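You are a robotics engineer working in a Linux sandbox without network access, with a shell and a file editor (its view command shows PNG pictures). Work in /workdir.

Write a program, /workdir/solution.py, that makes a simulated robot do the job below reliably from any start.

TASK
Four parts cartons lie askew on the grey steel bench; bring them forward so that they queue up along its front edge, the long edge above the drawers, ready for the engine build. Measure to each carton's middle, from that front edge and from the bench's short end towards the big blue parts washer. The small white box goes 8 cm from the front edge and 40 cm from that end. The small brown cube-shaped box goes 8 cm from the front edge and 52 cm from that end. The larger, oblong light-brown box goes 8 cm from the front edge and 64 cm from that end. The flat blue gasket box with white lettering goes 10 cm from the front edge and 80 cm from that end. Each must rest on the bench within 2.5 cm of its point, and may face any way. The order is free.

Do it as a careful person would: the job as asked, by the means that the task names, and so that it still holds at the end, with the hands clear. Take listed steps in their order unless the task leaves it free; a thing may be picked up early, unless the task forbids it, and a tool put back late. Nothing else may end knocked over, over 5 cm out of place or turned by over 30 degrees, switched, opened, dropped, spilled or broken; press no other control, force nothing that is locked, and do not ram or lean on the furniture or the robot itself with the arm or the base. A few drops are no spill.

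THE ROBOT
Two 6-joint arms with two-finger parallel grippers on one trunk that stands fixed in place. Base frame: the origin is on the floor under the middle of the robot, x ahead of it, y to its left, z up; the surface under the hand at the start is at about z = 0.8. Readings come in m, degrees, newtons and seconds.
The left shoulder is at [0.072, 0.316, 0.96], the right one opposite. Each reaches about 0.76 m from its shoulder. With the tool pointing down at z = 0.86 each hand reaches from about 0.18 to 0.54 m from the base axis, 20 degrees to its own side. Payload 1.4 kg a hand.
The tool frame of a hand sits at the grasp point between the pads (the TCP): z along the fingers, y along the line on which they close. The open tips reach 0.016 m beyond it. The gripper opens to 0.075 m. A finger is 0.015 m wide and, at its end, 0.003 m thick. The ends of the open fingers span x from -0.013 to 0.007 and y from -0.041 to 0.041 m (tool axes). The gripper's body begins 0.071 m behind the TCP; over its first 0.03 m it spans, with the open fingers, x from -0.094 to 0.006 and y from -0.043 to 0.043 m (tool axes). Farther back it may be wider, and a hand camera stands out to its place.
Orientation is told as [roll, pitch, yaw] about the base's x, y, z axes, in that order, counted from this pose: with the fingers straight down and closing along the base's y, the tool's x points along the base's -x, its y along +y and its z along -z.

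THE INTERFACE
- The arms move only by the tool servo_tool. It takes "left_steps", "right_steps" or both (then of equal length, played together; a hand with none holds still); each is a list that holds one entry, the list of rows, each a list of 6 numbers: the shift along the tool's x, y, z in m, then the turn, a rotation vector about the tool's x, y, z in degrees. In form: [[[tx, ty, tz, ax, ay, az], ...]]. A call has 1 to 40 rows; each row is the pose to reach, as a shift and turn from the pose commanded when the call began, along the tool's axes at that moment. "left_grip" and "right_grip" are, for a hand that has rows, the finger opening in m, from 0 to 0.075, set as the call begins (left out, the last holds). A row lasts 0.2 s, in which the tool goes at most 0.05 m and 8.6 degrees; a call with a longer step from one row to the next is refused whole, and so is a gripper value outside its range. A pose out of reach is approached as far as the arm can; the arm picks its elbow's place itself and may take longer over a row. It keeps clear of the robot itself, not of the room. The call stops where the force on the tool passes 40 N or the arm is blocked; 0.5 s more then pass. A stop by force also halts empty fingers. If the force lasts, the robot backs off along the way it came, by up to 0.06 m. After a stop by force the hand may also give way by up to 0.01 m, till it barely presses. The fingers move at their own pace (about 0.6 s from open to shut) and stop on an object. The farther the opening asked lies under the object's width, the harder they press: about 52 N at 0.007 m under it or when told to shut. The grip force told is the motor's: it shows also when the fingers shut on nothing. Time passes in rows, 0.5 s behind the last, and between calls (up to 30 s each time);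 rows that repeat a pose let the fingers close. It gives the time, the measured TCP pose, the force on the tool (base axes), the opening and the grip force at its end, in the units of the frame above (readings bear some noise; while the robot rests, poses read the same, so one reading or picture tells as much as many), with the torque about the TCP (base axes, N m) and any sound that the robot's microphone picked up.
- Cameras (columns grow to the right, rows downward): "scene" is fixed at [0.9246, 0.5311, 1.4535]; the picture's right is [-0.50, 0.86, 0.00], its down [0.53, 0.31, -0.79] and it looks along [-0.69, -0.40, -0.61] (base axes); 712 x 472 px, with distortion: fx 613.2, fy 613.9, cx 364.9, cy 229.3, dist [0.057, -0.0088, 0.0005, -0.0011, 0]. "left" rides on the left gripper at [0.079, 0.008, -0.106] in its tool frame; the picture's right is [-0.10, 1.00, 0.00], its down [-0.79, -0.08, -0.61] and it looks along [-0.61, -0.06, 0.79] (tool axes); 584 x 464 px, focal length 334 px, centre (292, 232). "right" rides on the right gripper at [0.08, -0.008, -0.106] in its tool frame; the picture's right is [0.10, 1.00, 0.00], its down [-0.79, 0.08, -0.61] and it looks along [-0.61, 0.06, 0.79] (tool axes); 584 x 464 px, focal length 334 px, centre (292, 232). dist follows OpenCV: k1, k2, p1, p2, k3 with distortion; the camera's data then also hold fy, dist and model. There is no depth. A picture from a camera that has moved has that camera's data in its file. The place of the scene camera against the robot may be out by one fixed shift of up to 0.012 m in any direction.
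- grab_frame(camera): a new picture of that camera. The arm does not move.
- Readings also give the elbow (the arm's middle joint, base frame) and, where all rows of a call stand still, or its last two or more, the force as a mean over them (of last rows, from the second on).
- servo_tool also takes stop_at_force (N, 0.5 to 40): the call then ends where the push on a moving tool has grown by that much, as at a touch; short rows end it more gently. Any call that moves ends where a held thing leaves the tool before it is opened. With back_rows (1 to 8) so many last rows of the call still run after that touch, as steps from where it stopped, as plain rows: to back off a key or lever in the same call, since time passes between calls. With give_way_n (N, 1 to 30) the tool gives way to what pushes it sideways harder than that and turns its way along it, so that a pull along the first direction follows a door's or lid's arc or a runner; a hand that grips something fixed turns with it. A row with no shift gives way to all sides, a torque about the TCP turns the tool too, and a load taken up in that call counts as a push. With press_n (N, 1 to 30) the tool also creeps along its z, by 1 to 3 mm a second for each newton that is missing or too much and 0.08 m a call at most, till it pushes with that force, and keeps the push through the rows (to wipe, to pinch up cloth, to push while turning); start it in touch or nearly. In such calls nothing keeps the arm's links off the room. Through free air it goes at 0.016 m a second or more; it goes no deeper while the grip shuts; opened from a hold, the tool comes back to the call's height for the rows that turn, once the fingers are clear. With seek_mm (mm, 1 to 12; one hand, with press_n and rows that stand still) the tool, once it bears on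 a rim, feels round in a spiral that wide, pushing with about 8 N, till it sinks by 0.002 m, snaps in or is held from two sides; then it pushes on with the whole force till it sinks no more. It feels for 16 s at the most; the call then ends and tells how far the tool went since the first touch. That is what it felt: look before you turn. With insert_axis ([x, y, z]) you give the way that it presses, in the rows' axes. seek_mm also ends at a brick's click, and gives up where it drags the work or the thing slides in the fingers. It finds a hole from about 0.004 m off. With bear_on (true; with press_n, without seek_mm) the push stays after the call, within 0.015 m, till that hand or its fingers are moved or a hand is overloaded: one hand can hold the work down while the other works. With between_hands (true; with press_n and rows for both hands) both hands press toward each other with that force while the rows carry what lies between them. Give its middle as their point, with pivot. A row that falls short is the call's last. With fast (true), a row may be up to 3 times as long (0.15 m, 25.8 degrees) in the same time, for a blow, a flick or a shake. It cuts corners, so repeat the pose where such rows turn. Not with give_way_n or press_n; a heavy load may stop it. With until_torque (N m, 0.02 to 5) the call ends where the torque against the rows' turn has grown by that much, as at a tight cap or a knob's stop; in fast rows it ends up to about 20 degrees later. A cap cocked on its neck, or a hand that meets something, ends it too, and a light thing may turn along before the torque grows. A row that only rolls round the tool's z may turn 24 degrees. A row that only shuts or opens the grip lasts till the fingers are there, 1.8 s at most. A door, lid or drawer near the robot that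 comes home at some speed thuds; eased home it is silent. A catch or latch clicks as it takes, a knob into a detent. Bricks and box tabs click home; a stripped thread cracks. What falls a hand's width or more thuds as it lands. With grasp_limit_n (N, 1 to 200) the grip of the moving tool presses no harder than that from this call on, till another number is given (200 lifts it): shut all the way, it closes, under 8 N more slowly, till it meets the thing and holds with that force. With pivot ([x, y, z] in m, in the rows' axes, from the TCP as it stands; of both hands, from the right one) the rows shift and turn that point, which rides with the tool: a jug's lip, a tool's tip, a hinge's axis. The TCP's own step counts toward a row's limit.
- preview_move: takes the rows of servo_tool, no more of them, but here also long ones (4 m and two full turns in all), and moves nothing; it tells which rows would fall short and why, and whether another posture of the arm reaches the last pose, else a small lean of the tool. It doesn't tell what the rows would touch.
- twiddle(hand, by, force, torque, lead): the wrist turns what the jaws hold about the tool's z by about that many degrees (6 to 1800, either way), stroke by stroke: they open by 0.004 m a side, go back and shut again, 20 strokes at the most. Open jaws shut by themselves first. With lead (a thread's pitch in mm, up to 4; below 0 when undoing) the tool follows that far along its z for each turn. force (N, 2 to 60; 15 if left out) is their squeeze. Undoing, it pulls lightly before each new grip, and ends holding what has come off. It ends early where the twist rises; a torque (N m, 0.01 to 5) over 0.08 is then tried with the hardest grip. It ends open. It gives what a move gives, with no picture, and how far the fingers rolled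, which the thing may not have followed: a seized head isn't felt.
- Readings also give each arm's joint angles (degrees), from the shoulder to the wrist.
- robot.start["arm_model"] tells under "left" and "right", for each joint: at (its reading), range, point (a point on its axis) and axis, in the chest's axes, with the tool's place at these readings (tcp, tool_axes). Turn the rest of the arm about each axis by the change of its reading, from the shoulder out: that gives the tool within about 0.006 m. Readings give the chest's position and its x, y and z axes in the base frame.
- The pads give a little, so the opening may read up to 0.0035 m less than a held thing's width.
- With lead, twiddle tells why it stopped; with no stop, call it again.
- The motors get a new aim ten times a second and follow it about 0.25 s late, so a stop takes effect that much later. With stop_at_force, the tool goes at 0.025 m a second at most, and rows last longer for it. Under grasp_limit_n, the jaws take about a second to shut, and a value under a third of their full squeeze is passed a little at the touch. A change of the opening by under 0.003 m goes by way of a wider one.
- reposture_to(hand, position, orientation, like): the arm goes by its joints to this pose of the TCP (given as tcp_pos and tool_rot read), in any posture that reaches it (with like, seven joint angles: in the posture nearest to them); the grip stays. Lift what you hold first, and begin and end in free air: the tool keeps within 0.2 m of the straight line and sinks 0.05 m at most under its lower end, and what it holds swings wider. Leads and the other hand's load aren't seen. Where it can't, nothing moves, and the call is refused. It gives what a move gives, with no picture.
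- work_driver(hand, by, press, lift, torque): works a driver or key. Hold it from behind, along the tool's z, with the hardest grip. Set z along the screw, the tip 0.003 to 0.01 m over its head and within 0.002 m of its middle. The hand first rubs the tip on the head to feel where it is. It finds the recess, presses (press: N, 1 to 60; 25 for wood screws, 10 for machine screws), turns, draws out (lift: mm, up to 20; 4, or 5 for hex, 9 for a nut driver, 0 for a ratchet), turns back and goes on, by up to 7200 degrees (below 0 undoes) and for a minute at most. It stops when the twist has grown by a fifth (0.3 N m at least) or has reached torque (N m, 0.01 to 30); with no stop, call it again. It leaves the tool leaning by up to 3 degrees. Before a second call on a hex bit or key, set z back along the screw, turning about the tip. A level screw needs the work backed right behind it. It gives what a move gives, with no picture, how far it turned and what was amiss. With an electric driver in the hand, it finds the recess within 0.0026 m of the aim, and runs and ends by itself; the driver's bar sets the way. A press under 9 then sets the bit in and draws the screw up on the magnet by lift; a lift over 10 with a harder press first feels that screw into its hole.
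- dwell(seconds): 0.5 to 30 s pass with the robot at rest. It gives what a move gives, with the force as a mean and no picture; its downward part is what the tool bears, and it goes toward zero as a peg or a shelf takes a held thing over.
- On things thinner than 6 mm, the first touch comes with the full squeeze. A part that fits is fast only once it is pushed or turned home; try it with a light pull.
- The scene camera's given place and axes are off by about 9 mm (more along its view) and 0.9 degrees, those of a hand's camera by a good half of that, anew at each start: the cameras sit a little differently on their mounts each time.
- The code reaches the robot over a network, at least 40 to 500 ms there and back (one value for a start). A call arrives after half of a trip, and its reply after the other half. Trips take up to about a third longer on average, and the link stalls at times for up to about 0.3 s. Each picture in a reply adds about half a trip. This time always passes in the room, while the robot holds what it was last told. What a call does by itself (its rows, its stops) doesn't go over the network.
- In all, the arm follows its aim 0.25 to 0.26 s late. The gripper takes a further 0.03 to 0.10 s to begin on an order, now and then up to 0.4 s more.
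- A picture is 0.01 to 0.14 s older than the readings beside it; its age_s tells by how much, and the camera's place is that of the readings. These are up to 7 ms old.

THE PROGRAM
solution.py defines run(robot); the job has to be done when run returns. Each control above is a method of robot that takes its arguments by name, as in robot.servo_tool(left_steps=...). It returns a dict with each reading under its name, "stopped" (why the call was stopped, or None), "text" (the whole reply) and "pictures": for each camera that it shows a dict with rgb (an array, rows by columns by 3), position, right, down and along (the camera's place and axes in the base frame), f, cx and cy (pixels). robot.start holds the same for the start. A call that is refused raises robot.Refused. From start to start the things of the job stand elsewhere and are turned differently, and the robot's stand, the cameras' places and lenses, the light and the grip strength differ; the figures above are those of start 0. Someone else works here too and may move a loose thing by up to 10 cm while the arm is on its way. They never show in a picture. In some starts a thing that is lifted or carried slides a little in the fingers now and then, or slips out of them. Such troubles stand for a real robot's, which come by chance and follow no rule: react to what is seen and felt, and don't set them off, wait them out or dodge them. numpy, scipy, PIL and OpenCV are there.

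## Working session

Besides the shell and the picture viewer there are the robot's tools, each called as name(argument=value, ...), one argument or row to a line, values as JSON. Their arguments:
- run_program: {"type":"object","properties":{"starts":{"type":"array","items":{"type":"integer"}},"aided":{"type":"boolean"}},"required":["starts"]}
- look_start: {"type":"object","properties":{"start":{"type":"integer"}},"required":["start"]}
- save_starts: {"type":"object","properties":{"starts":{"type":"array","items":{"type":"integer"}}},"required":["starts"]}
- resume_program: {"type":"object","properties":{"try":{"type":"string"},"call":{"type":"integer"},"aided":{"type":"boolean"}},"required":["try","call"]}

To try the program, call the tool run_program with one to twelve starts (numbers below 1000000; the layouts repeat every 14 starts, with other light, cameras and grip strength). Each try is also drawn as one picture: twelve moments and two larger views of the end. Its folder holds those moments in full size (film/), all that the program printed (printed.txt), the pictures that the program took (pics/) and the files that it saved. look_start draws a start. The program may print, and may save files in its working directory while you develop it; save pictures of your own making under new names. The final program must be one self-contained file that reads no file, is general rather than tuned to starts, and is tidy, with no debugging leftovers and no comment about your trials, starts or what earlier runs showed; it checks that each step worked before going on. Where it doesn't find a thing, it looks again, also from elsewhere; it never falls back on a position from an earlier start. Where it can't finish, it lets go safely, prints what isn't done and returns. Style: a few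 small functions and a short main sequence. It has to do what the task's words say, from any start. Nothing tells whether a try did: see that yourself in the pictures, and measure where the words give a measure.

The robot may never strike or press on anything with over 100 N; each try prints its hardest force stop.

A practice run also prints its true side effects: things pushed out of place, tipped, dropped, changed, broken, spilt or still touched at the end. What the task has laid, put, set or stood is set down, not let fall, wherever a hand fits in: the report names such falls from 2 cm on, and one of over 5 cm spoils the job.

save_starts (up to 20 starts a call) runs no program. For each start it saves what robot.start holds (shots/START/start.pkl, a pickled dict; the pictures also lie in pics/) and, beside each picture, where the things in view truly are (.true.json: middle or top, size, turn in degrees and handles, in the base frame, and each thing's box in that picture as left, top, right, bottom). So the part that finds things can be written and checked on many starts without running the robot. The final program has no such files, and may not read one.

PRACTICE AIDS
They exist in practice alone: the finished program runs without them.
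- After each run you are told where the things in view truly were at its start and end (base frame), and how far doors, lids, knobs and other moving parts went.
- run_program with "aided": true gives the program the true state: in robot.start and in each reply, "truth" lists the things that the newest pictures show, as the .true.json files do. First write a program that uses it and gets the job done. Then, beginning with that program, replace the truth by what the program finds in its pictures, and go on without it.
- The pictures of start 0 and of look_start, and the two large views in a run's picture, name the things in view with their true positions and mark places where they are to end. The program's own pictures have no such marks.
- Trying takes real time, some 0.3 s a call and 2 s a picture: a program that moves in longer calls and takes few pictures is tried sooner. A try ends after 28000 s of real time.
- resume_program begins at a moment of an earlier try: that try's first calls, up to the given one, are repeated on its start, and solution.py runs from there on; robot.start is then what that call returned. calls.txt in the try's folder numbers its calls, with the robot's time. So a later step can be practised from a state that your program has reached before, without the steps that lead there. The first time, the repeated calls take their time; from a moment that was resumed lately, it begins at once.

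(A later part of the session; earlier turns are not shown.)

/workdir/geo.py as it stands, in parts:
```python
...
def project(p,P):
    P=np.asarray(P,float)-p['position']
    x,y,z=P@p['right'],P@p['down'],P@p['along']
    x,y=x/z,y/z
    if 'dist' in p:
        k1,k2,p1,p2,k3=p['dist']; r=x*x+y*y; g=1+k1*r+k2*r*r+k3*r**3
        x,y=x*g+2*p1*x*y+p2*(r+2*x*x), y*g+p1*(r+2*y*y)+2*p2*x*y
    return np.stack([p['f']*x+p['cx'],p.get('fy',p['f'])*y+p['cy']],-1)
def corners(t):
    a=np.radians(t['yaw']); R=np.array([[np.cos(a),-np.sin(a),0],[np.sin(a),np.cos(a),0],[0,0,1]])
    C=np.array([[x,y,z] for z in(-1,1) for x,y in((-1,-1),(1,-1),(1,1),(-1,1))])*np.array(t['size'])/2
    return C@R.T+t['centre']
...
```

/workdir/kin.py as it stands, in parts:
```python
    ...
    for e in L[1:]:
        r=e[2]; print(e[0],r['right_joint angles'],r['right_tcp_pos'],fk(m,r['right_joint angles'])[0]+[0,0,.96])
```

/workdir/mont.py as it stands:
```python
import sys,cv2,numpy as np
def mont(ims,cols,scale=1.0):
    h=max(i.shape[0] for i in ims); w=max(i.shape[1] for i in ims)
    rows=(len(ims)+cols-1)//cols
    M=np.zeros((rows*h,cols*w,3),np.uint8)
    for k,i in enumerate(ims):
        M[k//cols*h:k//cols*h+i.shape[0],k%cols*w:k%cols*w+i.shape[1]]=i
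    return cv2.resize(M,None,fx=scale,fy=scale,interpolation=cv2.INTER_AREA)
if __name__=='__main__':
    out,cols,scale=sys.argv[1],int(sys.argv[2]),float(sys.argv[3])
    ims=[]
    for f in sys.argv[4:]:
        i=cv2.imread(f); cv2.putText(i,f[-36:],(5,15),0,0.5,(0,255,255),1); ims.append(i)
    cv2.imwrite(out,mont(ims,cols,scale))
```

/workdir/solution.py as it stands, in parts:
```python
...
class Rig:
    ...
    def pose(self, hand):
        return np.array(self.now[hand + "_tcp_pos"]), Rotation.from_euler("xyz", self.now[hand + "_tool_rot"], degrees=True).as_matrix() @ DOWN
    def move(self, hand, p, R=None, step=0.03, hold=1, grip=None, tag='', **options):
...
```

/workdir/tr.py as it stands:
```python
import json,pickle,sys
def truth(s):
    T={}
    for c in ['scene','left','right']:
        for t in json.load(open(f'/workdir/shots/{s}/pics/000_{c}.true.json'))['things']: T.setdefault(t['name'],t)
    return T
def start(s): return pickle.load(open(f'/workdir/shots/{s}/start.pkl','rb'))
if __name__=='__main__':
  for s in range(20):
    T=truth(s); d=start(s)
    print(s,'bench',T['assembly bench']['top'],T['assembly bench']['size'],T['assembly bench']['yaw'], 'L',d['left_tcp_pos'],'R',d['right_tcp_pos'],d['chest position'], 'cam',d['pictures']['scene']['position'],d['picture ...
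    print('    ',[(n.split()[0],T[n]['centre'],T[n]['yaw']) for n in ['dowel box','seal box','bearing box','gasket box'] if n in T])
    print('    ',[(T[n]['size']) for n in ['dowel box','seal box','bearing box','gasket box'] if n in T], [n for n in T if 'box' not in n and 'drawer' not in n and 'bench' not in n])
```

```bash
cd /workdir; for s in 5 6 15; do echo == $s; grep -E 'PLAN|box \[|want|MOVED|OOR|stopped' runs/005_start$s/printed.txt | sed 's/np.float64//g; s/array//' | cut -c1-110 | grep -v -A9 'PLAN gasket' | head -19; done
```

```text
== 5
PLAN seal box left (([74.,  0.]), (0.058), (0.03))
      want [0.477 0.16  0.848] [0.4782 0.1602 0.8491]
      box [0.479, 0.16, 0.834] 76.0 1 tcp [0.477 0.16  0.845] goal [0.33 0.13]
      box [0.334, 0.13, 0.834] 76.0 1 tcp [0.33  0.131 0.845] goal [0.33 0.13]
   TRUTH after seal box [('seal', [0.335, 0.13, 0.834], 76.0, 0), ('dowe', [0.454, 0.261, 0.812], 46.0, 0), ('
PLAN dowel box left (([316.,   0.]), (0.081), (0.022))
      want [0.454 0.261 0.824] [0.4541 0.2608 0.8231]
      box [0.454, 0.26, 0.813] 46.0 0 tcp [0.453 0.261 0.82 ] goal [0.33 0.25]
      box [0.334, 0.25, 0.812] 47.0 0 tcp [0.333 0.251 0.82 ] goal [0.33 0.25]
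   TRUTH after dowel box [('seal', [0.334, 0.128, 0.834], 76.0, 0), ('dowe', [0.334, 0.25, 0.812], 47.0, 0), (
PLAN bearing box left (([50.,  0.]), (0.035), (0.052))
      box [0.456, 0.062, 0.827] -70.0 0 tcp [0.453 0.064 0.872] goal [0.33 0.01]
      box [0.345, 0.006, 0.827] -56.0 0 tcp [0.331 0.005 0.875] goal [0.33 0.01]
   TRUTH after bearing box [('seal', [0.334, 0.128, 0.834], 76.0, 0), ('dowe', [0.334, 0.25, 0.812], 47.0, 0),
PLAN bearing box left (([4., 0.]), (0.063), (0.057))
      box [0.345, 0.006, 0.827] -56.0 0 tcp [0.346 0.006 0.873] goal [0.33 0.01]
      box [0.335, 0.006, 0.827] -54.0 0 tcp [0.33  0.008 0.874] goal [0.33 0.01]
   TRUTH after bearing box [('seal', [0.334, 0.128, 0.834], 76.0, 0), ('dowe', [0.334, 0.25, 0.812], 47.0, 0),
PLAN gasket box right (([-5.,  0.]), (0.133), (0.057))
== 6
PLAN seal box left (([314.,  20.]), (0.03), (0.029))
      want [0.548 0.175 0.847] [0.5489 0.1743 0.8509]
      box [0.549, 0.176, 0.834] 44.0 0 tcp [0.548 0.173 0.851] goal [0.43 0.13]
      box [0.434, 0.135, 0.834] 44.0 0 tcp [0.432 0.13  0.85 ] goal [0.43 0.13]
   TRUTH after seal box [('seal', [0.434, 0.135, 0.834], 44.0, 0), ('dowe', [0.567, 0.269, 0.812], 163.0, 0), 
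PLAN dowel box left (([343.,  20.]), (0.046), (0.025))
MOVED
PLAN dowel box left (([338.,  25.]), (0.031), (0.025))
      want [0.6   0.229 0.823] [0.6021 0.2295 0.8251]
      box [0.602, 0.232, 0.812] 158.0 0 tcp [0.602 0.229 0.824] goal [0.43 0.25]
      box [0.433, 0.251, 0.812] 158.0 0 tcp [0.433 0.249 0.822] goal [0.43 0.25]
   TRUTH after dowel box [('seal', [0.434, 0.135, 0.834], 44.0, 0), ('dowe', [0.433, 0.251, 0.812], 158.0, 0),
PLAN bearing box right (([ 5., 30.]), (0.043), (0.059))
      box [0.537, -0.048, 0.827] -70.0 0 tcp [ 0.539 -0.047  0.878] goal [0.43 0.01]
      box [0.452, 0.014, 0.827] -51.0 0 tcp [0.432 0.018 0.878] goal [0.43 0.01]
   TRUTH after bearing box [('seal', [0.434, 0.135, 0.834], 44.0, 0), ('dowe', [0.433, 0.251, 0.812], 158.0, 0
PLAN bearing box left (([-5., 15.]), (0.032), (0.054))
      box [0.459, 0.018, 0.827] -50.0 0 tcp [0.46  0.014 0.878] goal [0.43 0.01]
      box [0.441, 0.01, 0.827] -52.0 0 tcp [0.433 0.002 0.879] goal [0.43 0.01]
== 15
PLAN seal box left (([-2., 10.]), (0.03), (0.029))
      want [0.503 0.151 0.848] [0.5049 0.1505 0.8547]
      box [0.503, 0.15, 0.834] -2.0 0 tcp [0.504 0.151 0.852] goal [0.38 0.13]
      box [0.381, 0.131, 0.834] -1.0 0 tcp [0.381 0.131 0.852] goal [0.38 0.13]
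   TRUTH after seal box [('seal', [0.381, 0.131, 0.834], -1.0, 0), ('dowe', [0.511, 0.245, 0.812], 91.0, 0), (
PLAN dowel box left (([361.,   5.]), (0.037), (0.042))
      want [0.511 0.245 0.824] [0.5117 0.2452 0.8259]
      box [0.511, 0.245, 0.812] 91.0 0 tcp [0.511 0.245 0.822] goal [0.38 0.25]
      box [0.382, 0.252, 0.812] 92.0 0 tcp [0.382 0.252 0.822] goal [0.38 0.25]
   TRUTH after dowel box [('seal', [0.381, 0.131, 0.834], -1.0, 0), ('dowe', [0.382, 0.252, 0.812], 92.0, 0), 
PLAN bearing box right (([ 5., 25.]), (0.04), (0.065))
      box [0.522, -0.056, 0.827] -70.0 0 tcp [ 0.523 -0.056  0.875] goal [0.38 0.01]
      box [0.401, 0.011, 0.827] -64.0 0 tcp [0.381 0.016 0.876] goal [0.38 0.01]
   TRUTH after bearing box [('seal', [0.381, 0.131, 0.834], -1.0, 0), ('dowe', [0.382, 0.252, 0.812], 92.0, 0)
PLAN bearing box left (([27.,  0.]), (0.036), (0.055))
      box [0.406, 0.014, 0.827] -63.0 0 tcp [0.407 0.014 0.873] goal [0.38 0.01]
      box [0.388, 0.009, 0.827] -60.0 0 tcp [0.381 0.006 0.874] goal [0.38 0.01]
   TRUTH after bearing box [('seal', [0.381, 0.131, 0.834], -1.0, 0), ('dowe', [0.382, 0.252, 0.812], 92.0, 0)
PLAN gasket box right (([-5.,  0.]), (0.084), (0.063))
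```

```bash
cd /workdir; python3 - <<'E'
import pickle,cv2
from mont import mont
L=pickle.load(open('runs/005_start6/log.pkl','rb'))
ims=[e['pic']['rgb'][:,:,::-1].copy() for e in L if e['tag']=='survey' or e['tag'].startswith('hover') or 'bearing' in e['tag'] and e['cam']!='scene'][:12]
cv2.imwrite('v/a.png',mont(ims,4,.75))
E
```

```text
(no output)
```

View /workdir/v/a.png

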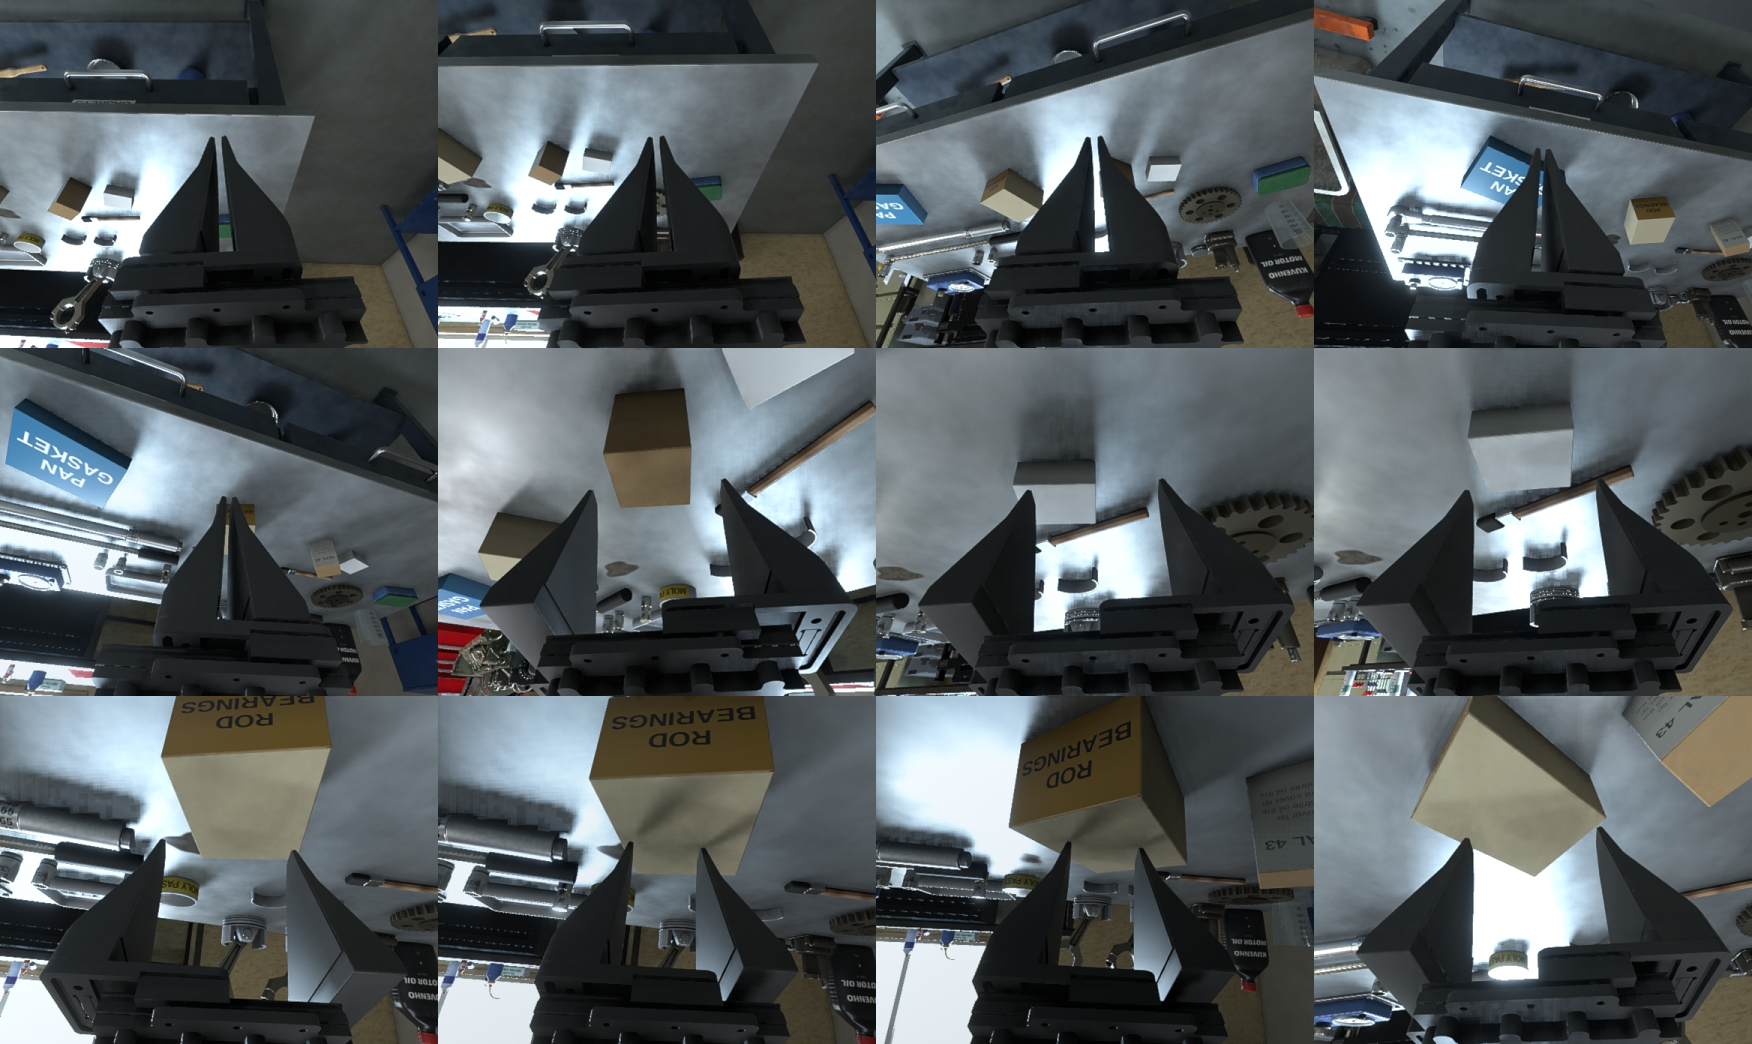

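save_starts(
  starts=[20,21,22,23,24,25,26,27,28,29,30,31,32,33,34,35,36,37,38,39],
)

```text
shots/20: start.pkl, pics/000_scene.true.json, pics/000_right.true.json, pics/000_left.true.json
shots/21: start.pkl, pics/000_scene.true.json, pics/000_right.true.json, pics/000_left.true.json
shots/22: start.pkl, pics/000_scene.true.json, pics/000_right.true.json, pics/000_left.true.json
shots/23: start.pkl, pics/000_scene.true.json, pics/000_right.true.json, pics/000_left.true.json
shots/24: start.pkl, pics/000_scene.true.json, pics/000_right.true.json, pics/000_left.true.json
shots/25: start.pkl, pics/000_scene.true.json, pics/000_right.true.json, pics/000_left.true.json
shots/26: start.pkl, pics/000_scene.true.json, pics/000_right.true.json, pics/000_left.true.json
shots/27: start.pkl, pics/000_scene.true.json, pics/000_right.true.json, pics/000_left.true.json
shots/28: start.pkl, pics/000_scene.true.json, pics/000_right.true.json, pics/000_left.true.json
shots/29: start.pkl, pics/000_scene.true.json, pics/000_right.true.json, pics/000_left.true.json
shots/30: start.pkl, pics/000_scene.true.json, pics/000_right.true.json, pics/000_left.true.json
shots/31: start.pkl, pics/000_scene.true.json, pics/000_right.true.json, pics/000_left.true.json
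shots/32: start.pkl, pics/000_scene.true.json, pics/000_right.true.json, pics/000_left.true.json
shots/33: start.pkl, pics/000_scene.true.json, pics/000_right.true.json, pics/000_left.true.json
shots/34: start.pkl, pics/000_scene.true.json, pics/000_right.true.json, pics/000_left.true.json
shots/35: start.pkl, pics/000_scene.true.json, pics/000_right.true.json, pics/000_left.true.json
shots/36: start.pkl, pics/000_scene.true.json, pics/000_right.true.json, pics/000_left.true.json
shots/37: start.pkl, pics/000_scene.true.json, pics/000_right.true.json, pics/000_left.true.json
shots/38: start.pkl, pics/000_scene.true.json, pics/000_right.true.json, pics/000_left.true.json
shots/39: start.pkl, pics/000_scene.true.json, pics/000_right.true.json, pics/000_left.true.json
```

save_starts(
  starts=[40,41,42,43,44,45,46,47,48,49,50,51,52,53,54,55,56,57,58,59],
)

```text
shots/40: start.pkl, pics/000_scene.true.json, pics/000_right.true.json, pics/000_left.true.json
shots/41: start.pkl, pics/000_scene.true.json, pics/000_right.true.json, pics/000_left.true.json
shots/42: start.pkl, pics/000_scene.true.json, pics/000_right.true.json, pics/000_left.true.json
shots/43: start.pkl, pics/000_scene.true.json, pics/000_right.true.json, pics/000_left.true.json
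shots/44: start.pkl, pics/000_scene.true.json, pics/000_right.true.json, pics/000_left.true.json
shots/45: start.pkl, pics/000_scene.true.json, pics/000_right.true.json, pics/000_left.true.json
shots/46: start.pkl, pics/000_scene.true.json, pics/000_right.true.json, pics/000_left.true.json
shots/47: start.pkl, pics/000_scene.true.json, pics/000_right.true.json, pics/000_left.true.json
shots/48: start.pkl, pics/000_scene.true.json, pics/000_right.true.json, pics/000_left.true.json
shots/49: start.pkl, pics/000_scene.true.json, pics/000_right.true.json, pics/000_left.true.json
shots/50: start.pkl, pics/000_scene.true.json, pics/000_right.true.json, pics/000_left.true.json
shots/51: start.pkl, pics/000_scene.true.json, pics/000_right.true.json, pics/000_left.true.json
shots/52: start.pkl, pics/000_scene.true.json, pics/000_right.true.json, pics/000_left.true.json
shots/53: start.pkl, pics/000_scene.true.json, pics/000_right.true.json, pics/000_left.true.json
shots/54: start.pkl, pics/000_scene.true.json, pics/000_right.true.json, pics/000_left.true.json
shots/55: start.pkl, pics/000_scene.true.json, pics/000_right.true.json, pics/000_left.true.json
shots/56: start.pkl, pics/000_scene.true.json, pics/000_right.true.json, pics/000_left.true.json
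shots/57: start.pkl, pics/000_scene.true.json, pics/000_right.true.json, pics/000_left.true.json
shots/58: start.pkl, pics/000_scene.true.json, pics/000_right.true.json, pics/000_left.true.json
shots/59: start.pkl, pics/000_scene.true.json, pics/000_right.true.json, pics/000_left.true.json
```

save_starts(
  starts=[60,61,62,63,64,65,66,67,68,69,70,71,72,73,74,75,76,77,78,79],
)

```text
shots/60: start.pkl, pics/000_scene.true.json, pics/000_right.true.json, pics/000_left.true.json
shots/61: start.pkl, pics/000_scene.true.json, pics/000_right.true.json, pics/000_left.true.json
shots/62: start.pkl, pics/000_scene.true.json, pics/000_right.true.json, pics/000_left.true.json
shots/63: start.pkl, pics/000_scene.true.json, pics/000_right.true.json, pics/000_left.true.json
shots/64: start.pkl, pics/000_scene.true.json, pics/000_right.true.json, pics/000_left.true.json
shots/65: start.pkl, pics/000_scene.true.json, pics/000_right.true.json, pics/000_left.true.json
shots/66: start.pkl, pics/000_scene.true.json, pics/000_right.true.json, pics/000_left.true.json
shots/67: start.pkl, pics/000_scene.true.json, pics/000_right.true.json, pics/000_left.true.json
shots/68: start.pkl, pics/000_scene.true.json, pics/000_right.true.json, pics/000_left.true.json
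shots/69: start.pkl, pics/000_scene.true.json, pics/000_right.true.json, pics/000_left.true.json
shots/70: start.pkl, pics/000_scene.true.json, pics/000_right.true.json, pics/000_left.true.json
shots/71: start.pkl, pics/000_scene.true.json, pics/000_right.true.json, pics/000_left.true.json
shots/72: start.pkl, pics/000_scene.true.json, pics/000_right.true.json, pics/000_left.true.json
shots/73: start.pkl, pics/000_scene.true.json, pics/000_right.true.json, pics/000_left.true.json
shots/74: start.pkl, pics/000_scene.true.json, pics/000_right.true.json, pics/000_left.true.json
shots/75: start.pkl, pics/000_scene.true.json, pics/000_right.true.json, pics/000_left.true.json
shots/76: start.pkl, pics/000_scene.true.json, pics/000_right.true.json, pics/000_left.true.json
shots/77: start.pkl, pics/000_scene.true.json, pics/000_right.true.json, pics/000_left.true.json
shots/78: start.pkl, pics/000_scene.true.json, pics/000_right.true.json, pics/000_left.true.json
shots/79: start.pkl, pics/000_scene.true.json, pics/000_right.true.json, pics/000_left.true.json
```

```bash
cd /workdir; cp solution.py aided.py; python3 - <<'E'
import numpy as np,cv2
from tr import *; from geo import *; from mont import mont
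C=[];ims=[]
for s in range(80):
    T=truth(s); p=start(s)['pictures']['scene']; bx,by,z=T['assembly bench']['top']
    C.append([*p['position'],p['f']])
    G=np.array([[bx-.36+a,by+.66-b,.82] for a,b in((.08,.4),(.08,.52),(.08,.64),(.1,.8))])
    uv=project(p,G); m=np.minimum(uv,[712,472]-uv).min()
    B=np.vstack([corners(T[n]) for n in T if n.endswith('box')]); uv=project(p,B); mb=np.minimum(uv,[712,472]-uv).min()
    if m<40 or mb<5 or sum(n.endswith('box') for n in T)<4: print(s,round(m),round(mb))
    if s>=20 and s<60: ims.append(p['rgb'][:,:,::-1].copy())
C=np.array(C); print(C.min(0),C.max(0))
cv2.imwrite('v/a.png',mont(ims,8,.35))
E
```

```text
[ 3.1030e-01 -9.3410e-01  1.4018e+00  4.1720e+02] [  1.4532   0.8418   2.0103 640.6   ]
```

View /workdir/v/a.png

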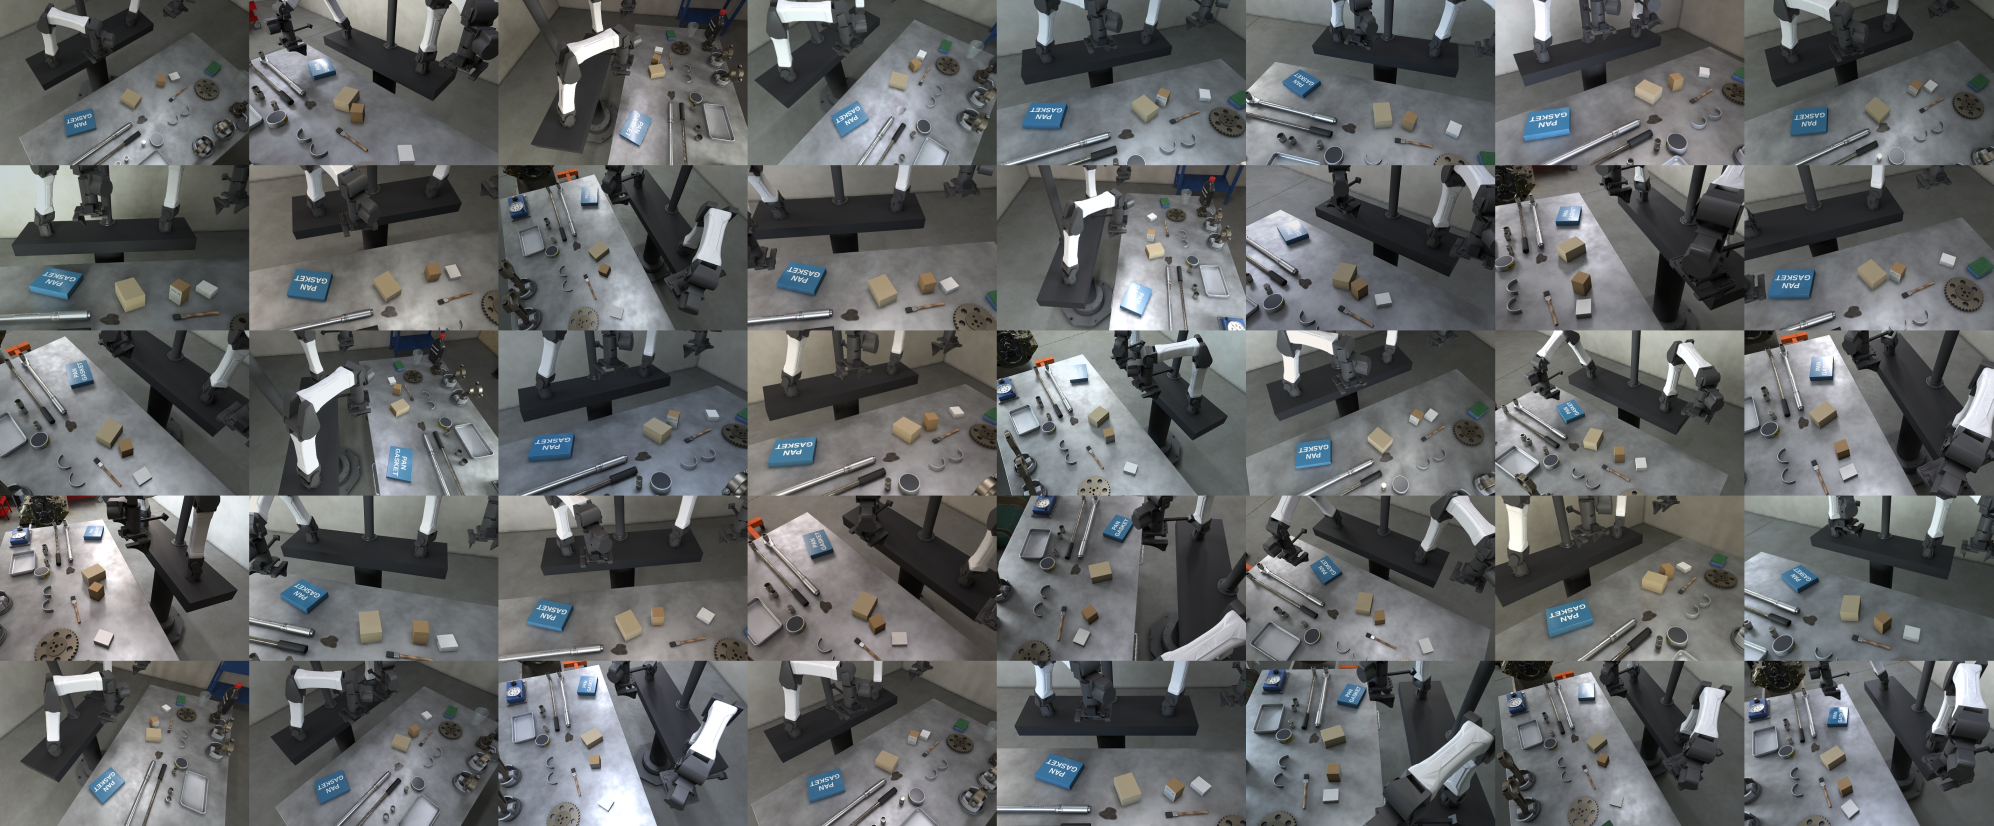

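```bash
cd /workdir; cat > vis.py <<'E'
import itertools
from dataclasses import dataclass
import cv2
import numpy as np
from scipy.optimize import least_squares
from scipy.spatial.transform import Rotation
UP = np.array([0.0, 0.0, 1.0])
SIDE = {"left": 1, "right": -1}
DOWN = np.diag([-1.0, 1.0, -1.0])
OPEN, TIP = 0.075, 0.016
RNG = np.random.default_rng(0)

def lattice(*axes):
    return np.array(list(itertools.product(*axes)), float)

CORNERS = lattice(*[(-1, 1)] * 3)
EDGES = np.vstack([np.roll(lattice(np.linspace(-.8, .8, 6), (-1, 1), (-1, 1)), k, 1) for k in range(3)])
FACES = np.vstack([np.roll(lattice((-1, 1), (-.7, 0, .7), (-.7, 0, .7)), k, 1) for k in range(3)])
FACES = FACES[FACES[:, 2] > -1]

def turn(yaw):
    return Rotation.from_rotvec(np.multiply.outer(yaw, UP)).as_matrix()

def block(lo, hi):
    return (np.add(lo, hi) + CORNERS * np.subtract(hi, lo)) / 2

def hand_parts(opening):
    w = opening / 2
    finger = np.vstack([block((-.013, w, .014), (.007, w + .004, TIP)), block((-.06, w - .012, -.071), (.007, w + .016, -.06))])
    return [finger, finger * [1, -1, 1], block((-.094, -.055, -.11), (.006, .055, -.071))]

def tool_pose(r, hand):
    return np.array(r[hand + "_tcp_pos"]), Rotation.from_euler("xyz", r[hand + "_tool_rot"], degrees=True).as_matrix() @ DOWN

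class View:
    def __init__(self, picture, tool=None, opening=OPEN):
        self.lens = picture
        self.axes = np.array([picture[k] for k in ("right", "down", "along")])
        self.pivot = tool[0] if tool else np.array(picture["position"])
        self.spread = np.repeat([0.005, 0.05] if tool else [0.009, 0.01], 3)
        self.error = np.zeros(6)
        log = np.log(cv2.GaussianBlur(picture["rgb"].astype(np.float32), (0, 0), 0.7) + 10)
        self.tone = log @ np.float32([[1 / 3, 1, .5], [1 / 3, 0, -1], [1 / 3, -1, .5]])
        gx, gy = (cv2.Sobel(self.tone, -1, *d, scale=1 / 8) for d in ((1, 0), (0, 1)))
        self.slope = np.dstack([gx, gy])
        self.lines = np.dstack([(gx**2 - gy**2).sum(2), 2 * (gx * gy).sum(2)]) / ((gx**2 + gy**2).sum(2, keepdims=True) + 0.025**2)
        self.blurred = {}
        self.free = np.ones(log.shape[:2], np.uint8)
        if tool:
            for part in hand_parts(opening):
                pts = part @ tool[1].T + tool[0]
                cv2.fillConvexPoly(self.free, cv2.convexHull(self.project(pts).astype(np.int32)), 0)
            self.free = cv2.erode(self.free, np.ones((17, 17), np.uint8))

    def eye(self, error=None):
        e = self.error if error is None else error
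        return self.pivot + e[..., :3] + Rotation.from_rotvec(e[..., 3:]).apply(self.lens["position"] - self.pivot)

    def project(self, points, error=None):
        e = self.error if error is None else error
        axes = Rotation.from_rotvec(e[..., 3:]).as_matrix() @ self.axes.T
        q = (points - self.eye(e)[..., None, :]) @ axes
        x, y = (np.clip(q[..., k] / np.maximum(q[..., 2], 1e-3), -2, 2) for k in (0, 1))
        lens = self.lens
        if "dist" in lens:
            k1, k2, p1, p2, k3 = lens["dist"]
            r = x * x + y * y
            g = 1 + r * (k1 + r * (k2 + r * k3)) + 2 * (p1 * y + p2 * x)
            x, y = x * g + p2 * r, y * g + p1 * r
        return np.stack([lens["f"] * x + lens["cx"], lens.get("fy", lens["f"]) * y + lens["cy"]], -1)

    def at(self, image, uv):
        h, w = image.shape[:2]
        return image[np.clip(uv[..., 1] + .5, 0, h - 1).astype(int), np.clip(uv[..., 0] + .5, 0, w - 1).astype(int)]

    def sees(self, uv):
        h, w = self.free.shape
        return (self.at(self.free, uv) > 0) & (np.abs(uv - [w / 2, h / 2]) < [w / 2 - 3, h / 2 - 3]).all(-1)

    def line_support(self, points, along, blur, error=None):
        if blur not in self.blurred:
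            self.blurred[blur] = cv2.GaussianBlur(self.lines, (0, 0), blur)
        uv = self.project(points, error)
        t = self.project(points + 0.002 * along, error) - uv
        tx, ty = t[..., 0], t[..., 1]
        f = self.at(self.blurred[blur], uv)
        return (f[..., 0] * (ty * ty - tx * tx) - 2 * f[..., 1] * tx * ty) / (tx * tx + ty * ty + 1e-9), self.sees(uv)

def placed(unit, size, pose, z):
    """points of the unit cube on a carton"""
    pose = np.asarray(pose)
    R = np.swapaxes(turn(pose[..., 2]), -1, -2)
    centre = (pose * [1, 1, 0] + UP * (z + size[2] / 2))[..., None, :]
    along = (np.abs(unit) < 1) * 1.0 @ R
    return (unit * np.divide(size, 2)) @ R + centre, along, (unit * (np.abs(unit) == 1))

def facing(unit, size, pose, z, eye):
    pose = np.asarray(pose)
    e = ((eye - pose * [1, 1, 0] - UP * (z + size[2] / 2))[..., None, :] @ turn(pose[..., 2])) / np.divide(size, 2)
    return (unit * (np.abs(unit) == 1) * e).max(-1) > 1

def climb(score, seeds, spread, blurs, keep=12, tries=40):
    seeds = seeds[np.argsort(-score(seeds, blurs[0]))[:keep]]
    for blur in blurs:
        trial = seeds[:, None] + RNG.normal(size=(len(seeds), tries, len(spread))) * spread
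        trial[:, 0] = seeds
        s = score(trial.reshape(-1, len(spread)), blur).reshape(len(seeds), tries)
        seeds, spread = trial[np.arange(len(seeds)), s.argmax(1)], spread * 0.7
    return seeds[s.max(1).argmax()], s.max()

def measure(view, points, along, reach):
    uv = view.project(points)
    t = view.project(points + 0.002 * along) - uv
    n = t[:, ::-1] * [1, -1] / (np.linalg.norm(t, axis=1, keepdims=True) + 1e-9)
    steps = np.arange(-reach, reach + .1, .25)
    probe = (uv[:, None] + steps[:, None] * n[:, None]).astype(np.float32)
    g = np.dstack([cv2.remap(view.slope[..., k:k + 3], probe, None, cv2.INTER_CUBIC) for k in (0, 3)])
    power = np.linalg.norm(g[..., :3] * n[:, None, :1] + g[..., 3:] * n[:, None, 1:], axis=2)
    peak = (power[:, 1:-1] >= power[:, :-2]) & (power[:, 1:-1] > power[:, 2:])
    merit = peak * np.minimum(power[:, 1:-1], .15) * np.exp(-(steps[1:-1] / reach) ** 2)
    good = (merit.max(1) > 0.015) & view.sees(uv)
    return good, uv + steps[1:-1][merit.argmax(1), None] * n, n
E
cat > stats.py <<'E'
from vis import *; from tr import *; import pickle
N=['gasket box','bearing box','seal box','dowel box']
def register_truth(v,T):
    P=[];A=[]
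    for n in N:
        if n not in T: continue
        t=T[n]; pose=np.r_[t['centre'][:2],np.radians(t['yaw'])]
        p,a,_=placed(EDGES,t['size'],pose,.8); f=facing(EDGES,t['size'],pose,.8,v.eye()); P.append(p[f]);A.append(a[f])
    bx,by,_=T['assembly bench']['top']
    P.append(np.linspace([bx-.36,by-.6,.8],[bx-.36,by+.64,.8],40));A.append(np.tile([0,1.,0],(40,1)))
    P.append(np.linspace([bx-.34,by+.66,.8],[bx,by+.66,.8],15));A.append(np.tile([1,0.,0],(15,1)))
    P=np.vstack(P);A=np.vstack(A)
    def score(e,blur):
        s,w=v.line_support(P,A,blur,e); return (s*w).sum(-1)/(w.sum(-1)+20)
    v.error,s=climb(score,RNG.normal(size=(6000,6))*v.spread,v.spread*.25,[5,5,4,3,3,2,2,1.5,1,1],keep=20,tries=60)
    for reach in (4,3,2):
        g,uv,n=measure(v,P,A,reach)
        f=lambda e:np.r_[((v.project(P[g],e)-uv[g])*n[g]).sum(1)/.7,e/v.spread*.5]
        r=least_squares(f,v.error,loss='cauchy',x_scale=v.spread); v.error=r.x
    return score(v.error,1),np.median(np.abs(r.fun[:-6]))*.7,g.sum()
if __name__=='__main__':
    out={}
    for s in range(80):
        v=View(start(s)['pictures']['scene']); T=truth(s)
        q=register_truth(v,T); out[s]=v.error
        if s<8 or q[0]<.5: print(s,np.round(q,2),(v.error[:3]*1000).round(),np.degrees(v.error[3:]).round(1))
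    E=np.array(list(out.values())); print(E.mean(0)*[1e3,1e3,1e3,57,57,57],E.std(0)*[1e3,1e3,1e3,57,57,57])
    pickle.dump(out,open('scene_err.pkl','wb'))
E
time python3 stats.py
```

```text
0 [  0.76   0.26 252.  ] [14.  7.  1.] [ 0.   0.3 -0.2]
1 [6.50e-01 2.50e-01 2.64e+02] [ -5.   5. -10.] [ 0.6 -0.1 -0.2]
2 [7.20e-01 2.50e-01 2.69e+02] [ 9. -7.  7.] [ 0.1  0.5 -0. ]
3 [  0.67   0.26 233.  ] [14. -5. -8.] [ 0.9  0.4 -0.2]
4 [  0.68   0.29 256.  ] [ 10.  -0. -10.] [ 0.3  0.2 -0.2]
5 [  0.63   0.24 239.  ] [13.  3. -5.] [-0.6  0.6 -0.1]
6 [7.20e-01 2.50e-01 2.53e+02] [16. -8. 14.] [ 0.8  1.  -0.6]
7 [6.70e-01 2.40e-01 2.56e+02] [11. -2. -5.] [ 0.7 -0.1 -0.1]
[ 6.37771901 -2.17477029 -2.70414859  0.06567964  0.38693672 -0.06530551] [8.21542664 7.87382328 8.24421421 0.5088491  0.56932724 0.47365804]
real	1m40.478s
user	1m32.075s
sys	0m8.036s
```

```bash
cd /workdir; cat > col.py <<'E'
from stats import *
np.set_printoptions(precision=2,suppress=True,linewidth=200)
err=pickle.load(open('scene_err.pkl','rb'))
D={(n,k):[] for n in N for k in('top','side')}; Bc=[]
for s in range(80):
    v=View(start(s)['pictures']['scene']); T=truth(s); v.error=err[s]
    uv=v.project(lattice(np.linspace(.36,.6,15),np.linspace(-.4,.45,40),[.8])); t=v.at(v.tone,uv[v.sees(uv)])
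    grey=np.median(t,0); Bc.append(np.r_[grey,np.percentile(t-grey,[10,90],axis=0).ravel()])
    for n in N:
        t=T[n]; pose=np.r_[t['centre'][:2],np.radians(t['yaw'])]
        p,a,_=placed(FACES,t['size'],pose,.8); f=facing(FACES,t['size'],pose,.8,v.eye())
        c=v.at(v.tone,v.project(p))-grey
        D[n,'top'].append(np.median(c[FACES[:,2]==1],0)); D[n,'side'].append(np.median(c[f&(FACES[:,2]<1)],0))
for k,d in D.items(): print(k,np.percentile(d,[0,10,50,90,100],axis=0).T.tolist() and '',*np.percentile(d,[0,10,50,90,100],axis=0).T)
print(np.percentile(Bc,[0,50,100],axis=0))
E
python3 col.py
cat > hs.py <<'E'
from stats import *
import sys
np.set_printoptions(precision=1,suppress=True,linewidth=200)
for run in sys.argv[1:]:
    L=pickle.load(open(f'runs/{run}/log.pkl','rb')); T={}
    print(run)
    for e in L:
        T.update({t['name']:t for t in e['truth']})
        if e['tag']=='survey' or e['tag'].startswith('hover'):
            tool=tool_pose(e['now'],e['cam']); v=View(e['pic'],tool,e['now'][e['cam']+'_grip_width'])
            q=register_truth(v,T); print('  ',e['cam'][0],e['tag'][:10].ljust(10),'%.2f %.2f %3d'%q,v.error[:3]@tool[1]*1000,np.degrees(v.error[3:]@tool[1]))
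E
python3 hs.py 004_start9 005_start5 005_start6 005_start15
```

```text
('gasket box', 'top')  [-0.32 -0.2  -0.06  0.36  0.53] [-0.9  -0.82 -0.7  -0.12 -0.03] [-0.18 -0.15 -0.12 -0.    0.01]
('gasket box', 'side')  [-1.17 -1.07 -0.59 -0.14  0.36] [-0.77 -0.67 -0.57 -0.33 -0.22] [-0.12 -0.1  -0.08 -0.03 -0.01]
('bearing box', 'top')  [-0.14 -0.06  0.15  0.28  0.33] [0.24 0.26 0.28 0.3  0.32] [-0.06 -0.06 -0.05 -0.04 -0.03]
('bearing box', 'side')  [-0.94 -0.72 -0.2   0.32  0.47] [0.14 0.19 0.27 0.34 0.38] [-0.08 -0.07 -0.06 -0.04 -0.03]
('seal box', 'top')  [-0.36 -0.28 -0.09  0.04  0.1 ] [0.44 0.48 0.5  0.51 0.53] [-0.07 -0.06 -0.05 -0.04 -0.03]
('seal box', 'side')  [-1.31 -1.07 -0.41  0.03  0.4 ] [0.03 0.07 0.42 0.52 0.56] [-0.08 -0.07 -0.05 -0.02 -0.01]
('dowel box', 'top')  [0.16 0.23 0.43 0.54 0.61] [-0.02  0.01  0.02  0.03  0.08] [-0.03 -0.01 -0.    0.01  0.01]
('dowel box', 'side')  [-1.03 -0.55 -0.1   0.26  0.4 ] [-0.1  -0.03  0.02  0.05  0.09] [-0.03 -0.02 -0.01  0.    0.  ]
[[ 4.62 -0.19 -0.03 -0.66 -0.43 -0.07  0.14  0.02  0.01]
 [ 4.87 -0.03  0.   -0.25 -0.04 -0.05  0.23  0.08  0.01]
 [ 5.33  0.08  0.03 -0.11 -0.01 -0.01  0.51  0.28  0.02]]
004_start9
   l survey     0.68 0.26 153 [-1.2  4.9 -5.1] [-1.9 -2.   0.5]
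   l survey     0.72 0.26 181 [-4.   5.1 -4.3] [-0.9 -2.6  0.7]
   l survey     0.71 0.27 187 [-3.9 -7.5 -1.2] [ 0.8 -2.6  0.1]
   r survey     0.70 0.27 114 [-4.6 -0.7  4.6] [-0.  -1.3  0.6]
   r survey     0.73 0.25 226 [-4.2  5.1  7.3] [-0.7 -0.3  0.7]
   l hover seal 0.64 0.26  58 [-5.3 -3.2 -2.9] [-1.2 -2.3  0.5]
   l hover dowe 0.54 0.25  42 [-5.2  0.3 -2.1] [-0.4 -1.6  0.3]
   l hover bear 0.60 0.20  38 [-5.5 -4.5 -2.5] [ 0.5 -2.1  0.1]
   r hover gask 0.53 0.16  25 [-6.1  0.   8.3] [-0.4 -0.7  0.6]
005_start5
   l survey     0.60 0.25 107 [11.1  6.  -6.7] [-2.3  0.4 -3.6]
   l survey     0.63 0.26 136 [ 8.   5.5 -7. ] [-2.5 -0.6 -3.5]
   l survey     0.70 0.25 124 [ 3.8  2.8 -4. ] [-1.3 -2.4 -3.2]
   r survey     0.67 0.28 105 [ 4.7  0.2 -7. ] [ 1.6 -2.3 -1.8]
   r survey     0.71 0.27 188 [-2.1  3.6 -5.3] [-0.6 -1.5 -1.9]
   l hover seal 0.61 0.25  80 [ 2.2  0.2 -0.9] [ 1.  -2.4 -3.4]
   l hover dowe 0.61 0.23  56 [ 3.8 -0.5 -3.9] [-3.1 -0.3 -3.4]
   l hover bear 0.60 0.38  81 [4.  0.3 0.4] [ 1.  -3.1 -3.3]
   l hover bear 0.68 0.26  83 [ 4.1 -3.7  0.6] [-1.  -3.2 -3.3]
   r hover gask 0.55 0.20  27 [-1.2 -1.2 -5.7] [ 0.6 -2.2 -1.8]
005_start6
   l survey     0.66 0.29 137 [ -5.5 -14.9  -8.2] [ 3.4  2.2 -0.6]
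   l survey     0.70 0.26 151 [-2.2 -9.5 -6.7] [ 2.2  3.  -0.5]
   l survey     0.68 0.32 169 [-1.7  6.  -5.9] [-1.2  3.4  0.7]
   r survey     0.65 0.28 175 [ 2.8 -0.1 -7.1] [-1.4  2.1 -2.3]
   r survey     0.62 0.27 170 [ 3.8 -8.8 -5.5] [ 1.6  2.2 -2.9]
   l hover seal 0.66 0.46 101 [ 2.8  3.1 -5.7] [ 1.7  3.3 -0.2]
   l hover dowe 0.53 0.17  35 [ 1.4  1.7 -6.9] [ 1.   3.9 -0. ]
   l hover dowe 0.53 0.23  42 [ 1.7  2.1 -5.1] [ 0.9  4.5 -0.1]
   r hover bear 0.56 0.19  31 [  4.1 -13.8  -1.1] [ 0.8  3.2 -3.7]
   l hover bear 0.64 0.35  64 [-2.7 11.  -3.8] [-1.9  2.6  1.1]
   r hover gask 0.57 0.22  29 [ 3.4 -4.  -7.4] [-0.   2.  -2.6]
005_start15
   l survey     0.65 0.25 110 [-3.6  2.2  3.9] [-1.3  0.1 -2.5]
   l survey     0.69 0.26 138 [-7.1  4.9  3.2] [-1.4 -0.3 -2.2]
   l survey     0.69 0.28 132 [-11.5  -2.2   2.9] [-2.  -1.8 -2.3]
   r survey     0.67 0.27 188 [  2.5  10.  -12.1] [-2.   0.3 -3.5]
   r survey     0.64 0.44 156 [ 5.4  6.8 -9.9] [-0.4  1.8 -3.8]
   l hover seal 0.65 0.21 102 [-11.3  -0.2   4.6] [-1.4 -1.6 -2. ]
   l hover dowe 0.53 0.24  42 [-11.4  -0.2   4.1] [-1.4 -0.6 -1.7]
   r hover bear 0.53 0.28  31 [ 4.3 -0.9 -7. ] [-1.3  2.6 -4.3]
   l hover bear 0.61 0.40  85 [-12.1  -0.9   6.9] [ 0.1 -3.3 -1.8]
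   r hover gask 0.55 0.24  28 [ 3.   4.6 -8.9] [-1.7  0.8 -3.8]
```

```bash
cd /workdir; python3 - <<'E'
from vis import *; from tr import *; from mont import mont
ims=[]
for h in SIDE:
    M=np.median([start(s)['pictures'][h]['rgb'].mean(2) for s in range(80)],0)
    one=start(4)['pictures'][h]['rgb'].mean(2)
    for I in (M,one):
        d=start(4); tool=tool_pose(d,h); v=View(d['pictures'][h],tool)
        im=cv2.cvtColor(cv2.resize(((I/255)**.6*255).astype(np.uint8),None,fx=2,fy=2,interpolation=cv2.INTER_CUBIC),cv2.COLOR_GRAY2BGR)
        for c in cv2.findContours(1-v.free,cv2.RETR_LIST,cv2.CHAIN_APPROX_SIMPLE)[0]: cv2.polylines(im,[c*2],True,(0,0,255))
        for p in lattice((-.013,.007),(-.0375,.0375),(.016,0,-.02)):
            u=v.project((tool[1]@p+tool[0])[None])[0]; cv2.circle(im,tuple(((u+.5)*2).astype(int).tolist()),2,(0,255,0) if p[0]>0 else (255,255,0),-1)
        ims.append(im[300:860,100:1100])
cv2.imwrite('v/a.png',mont(ims,2,.9))
E
```

```text
(no output)
```

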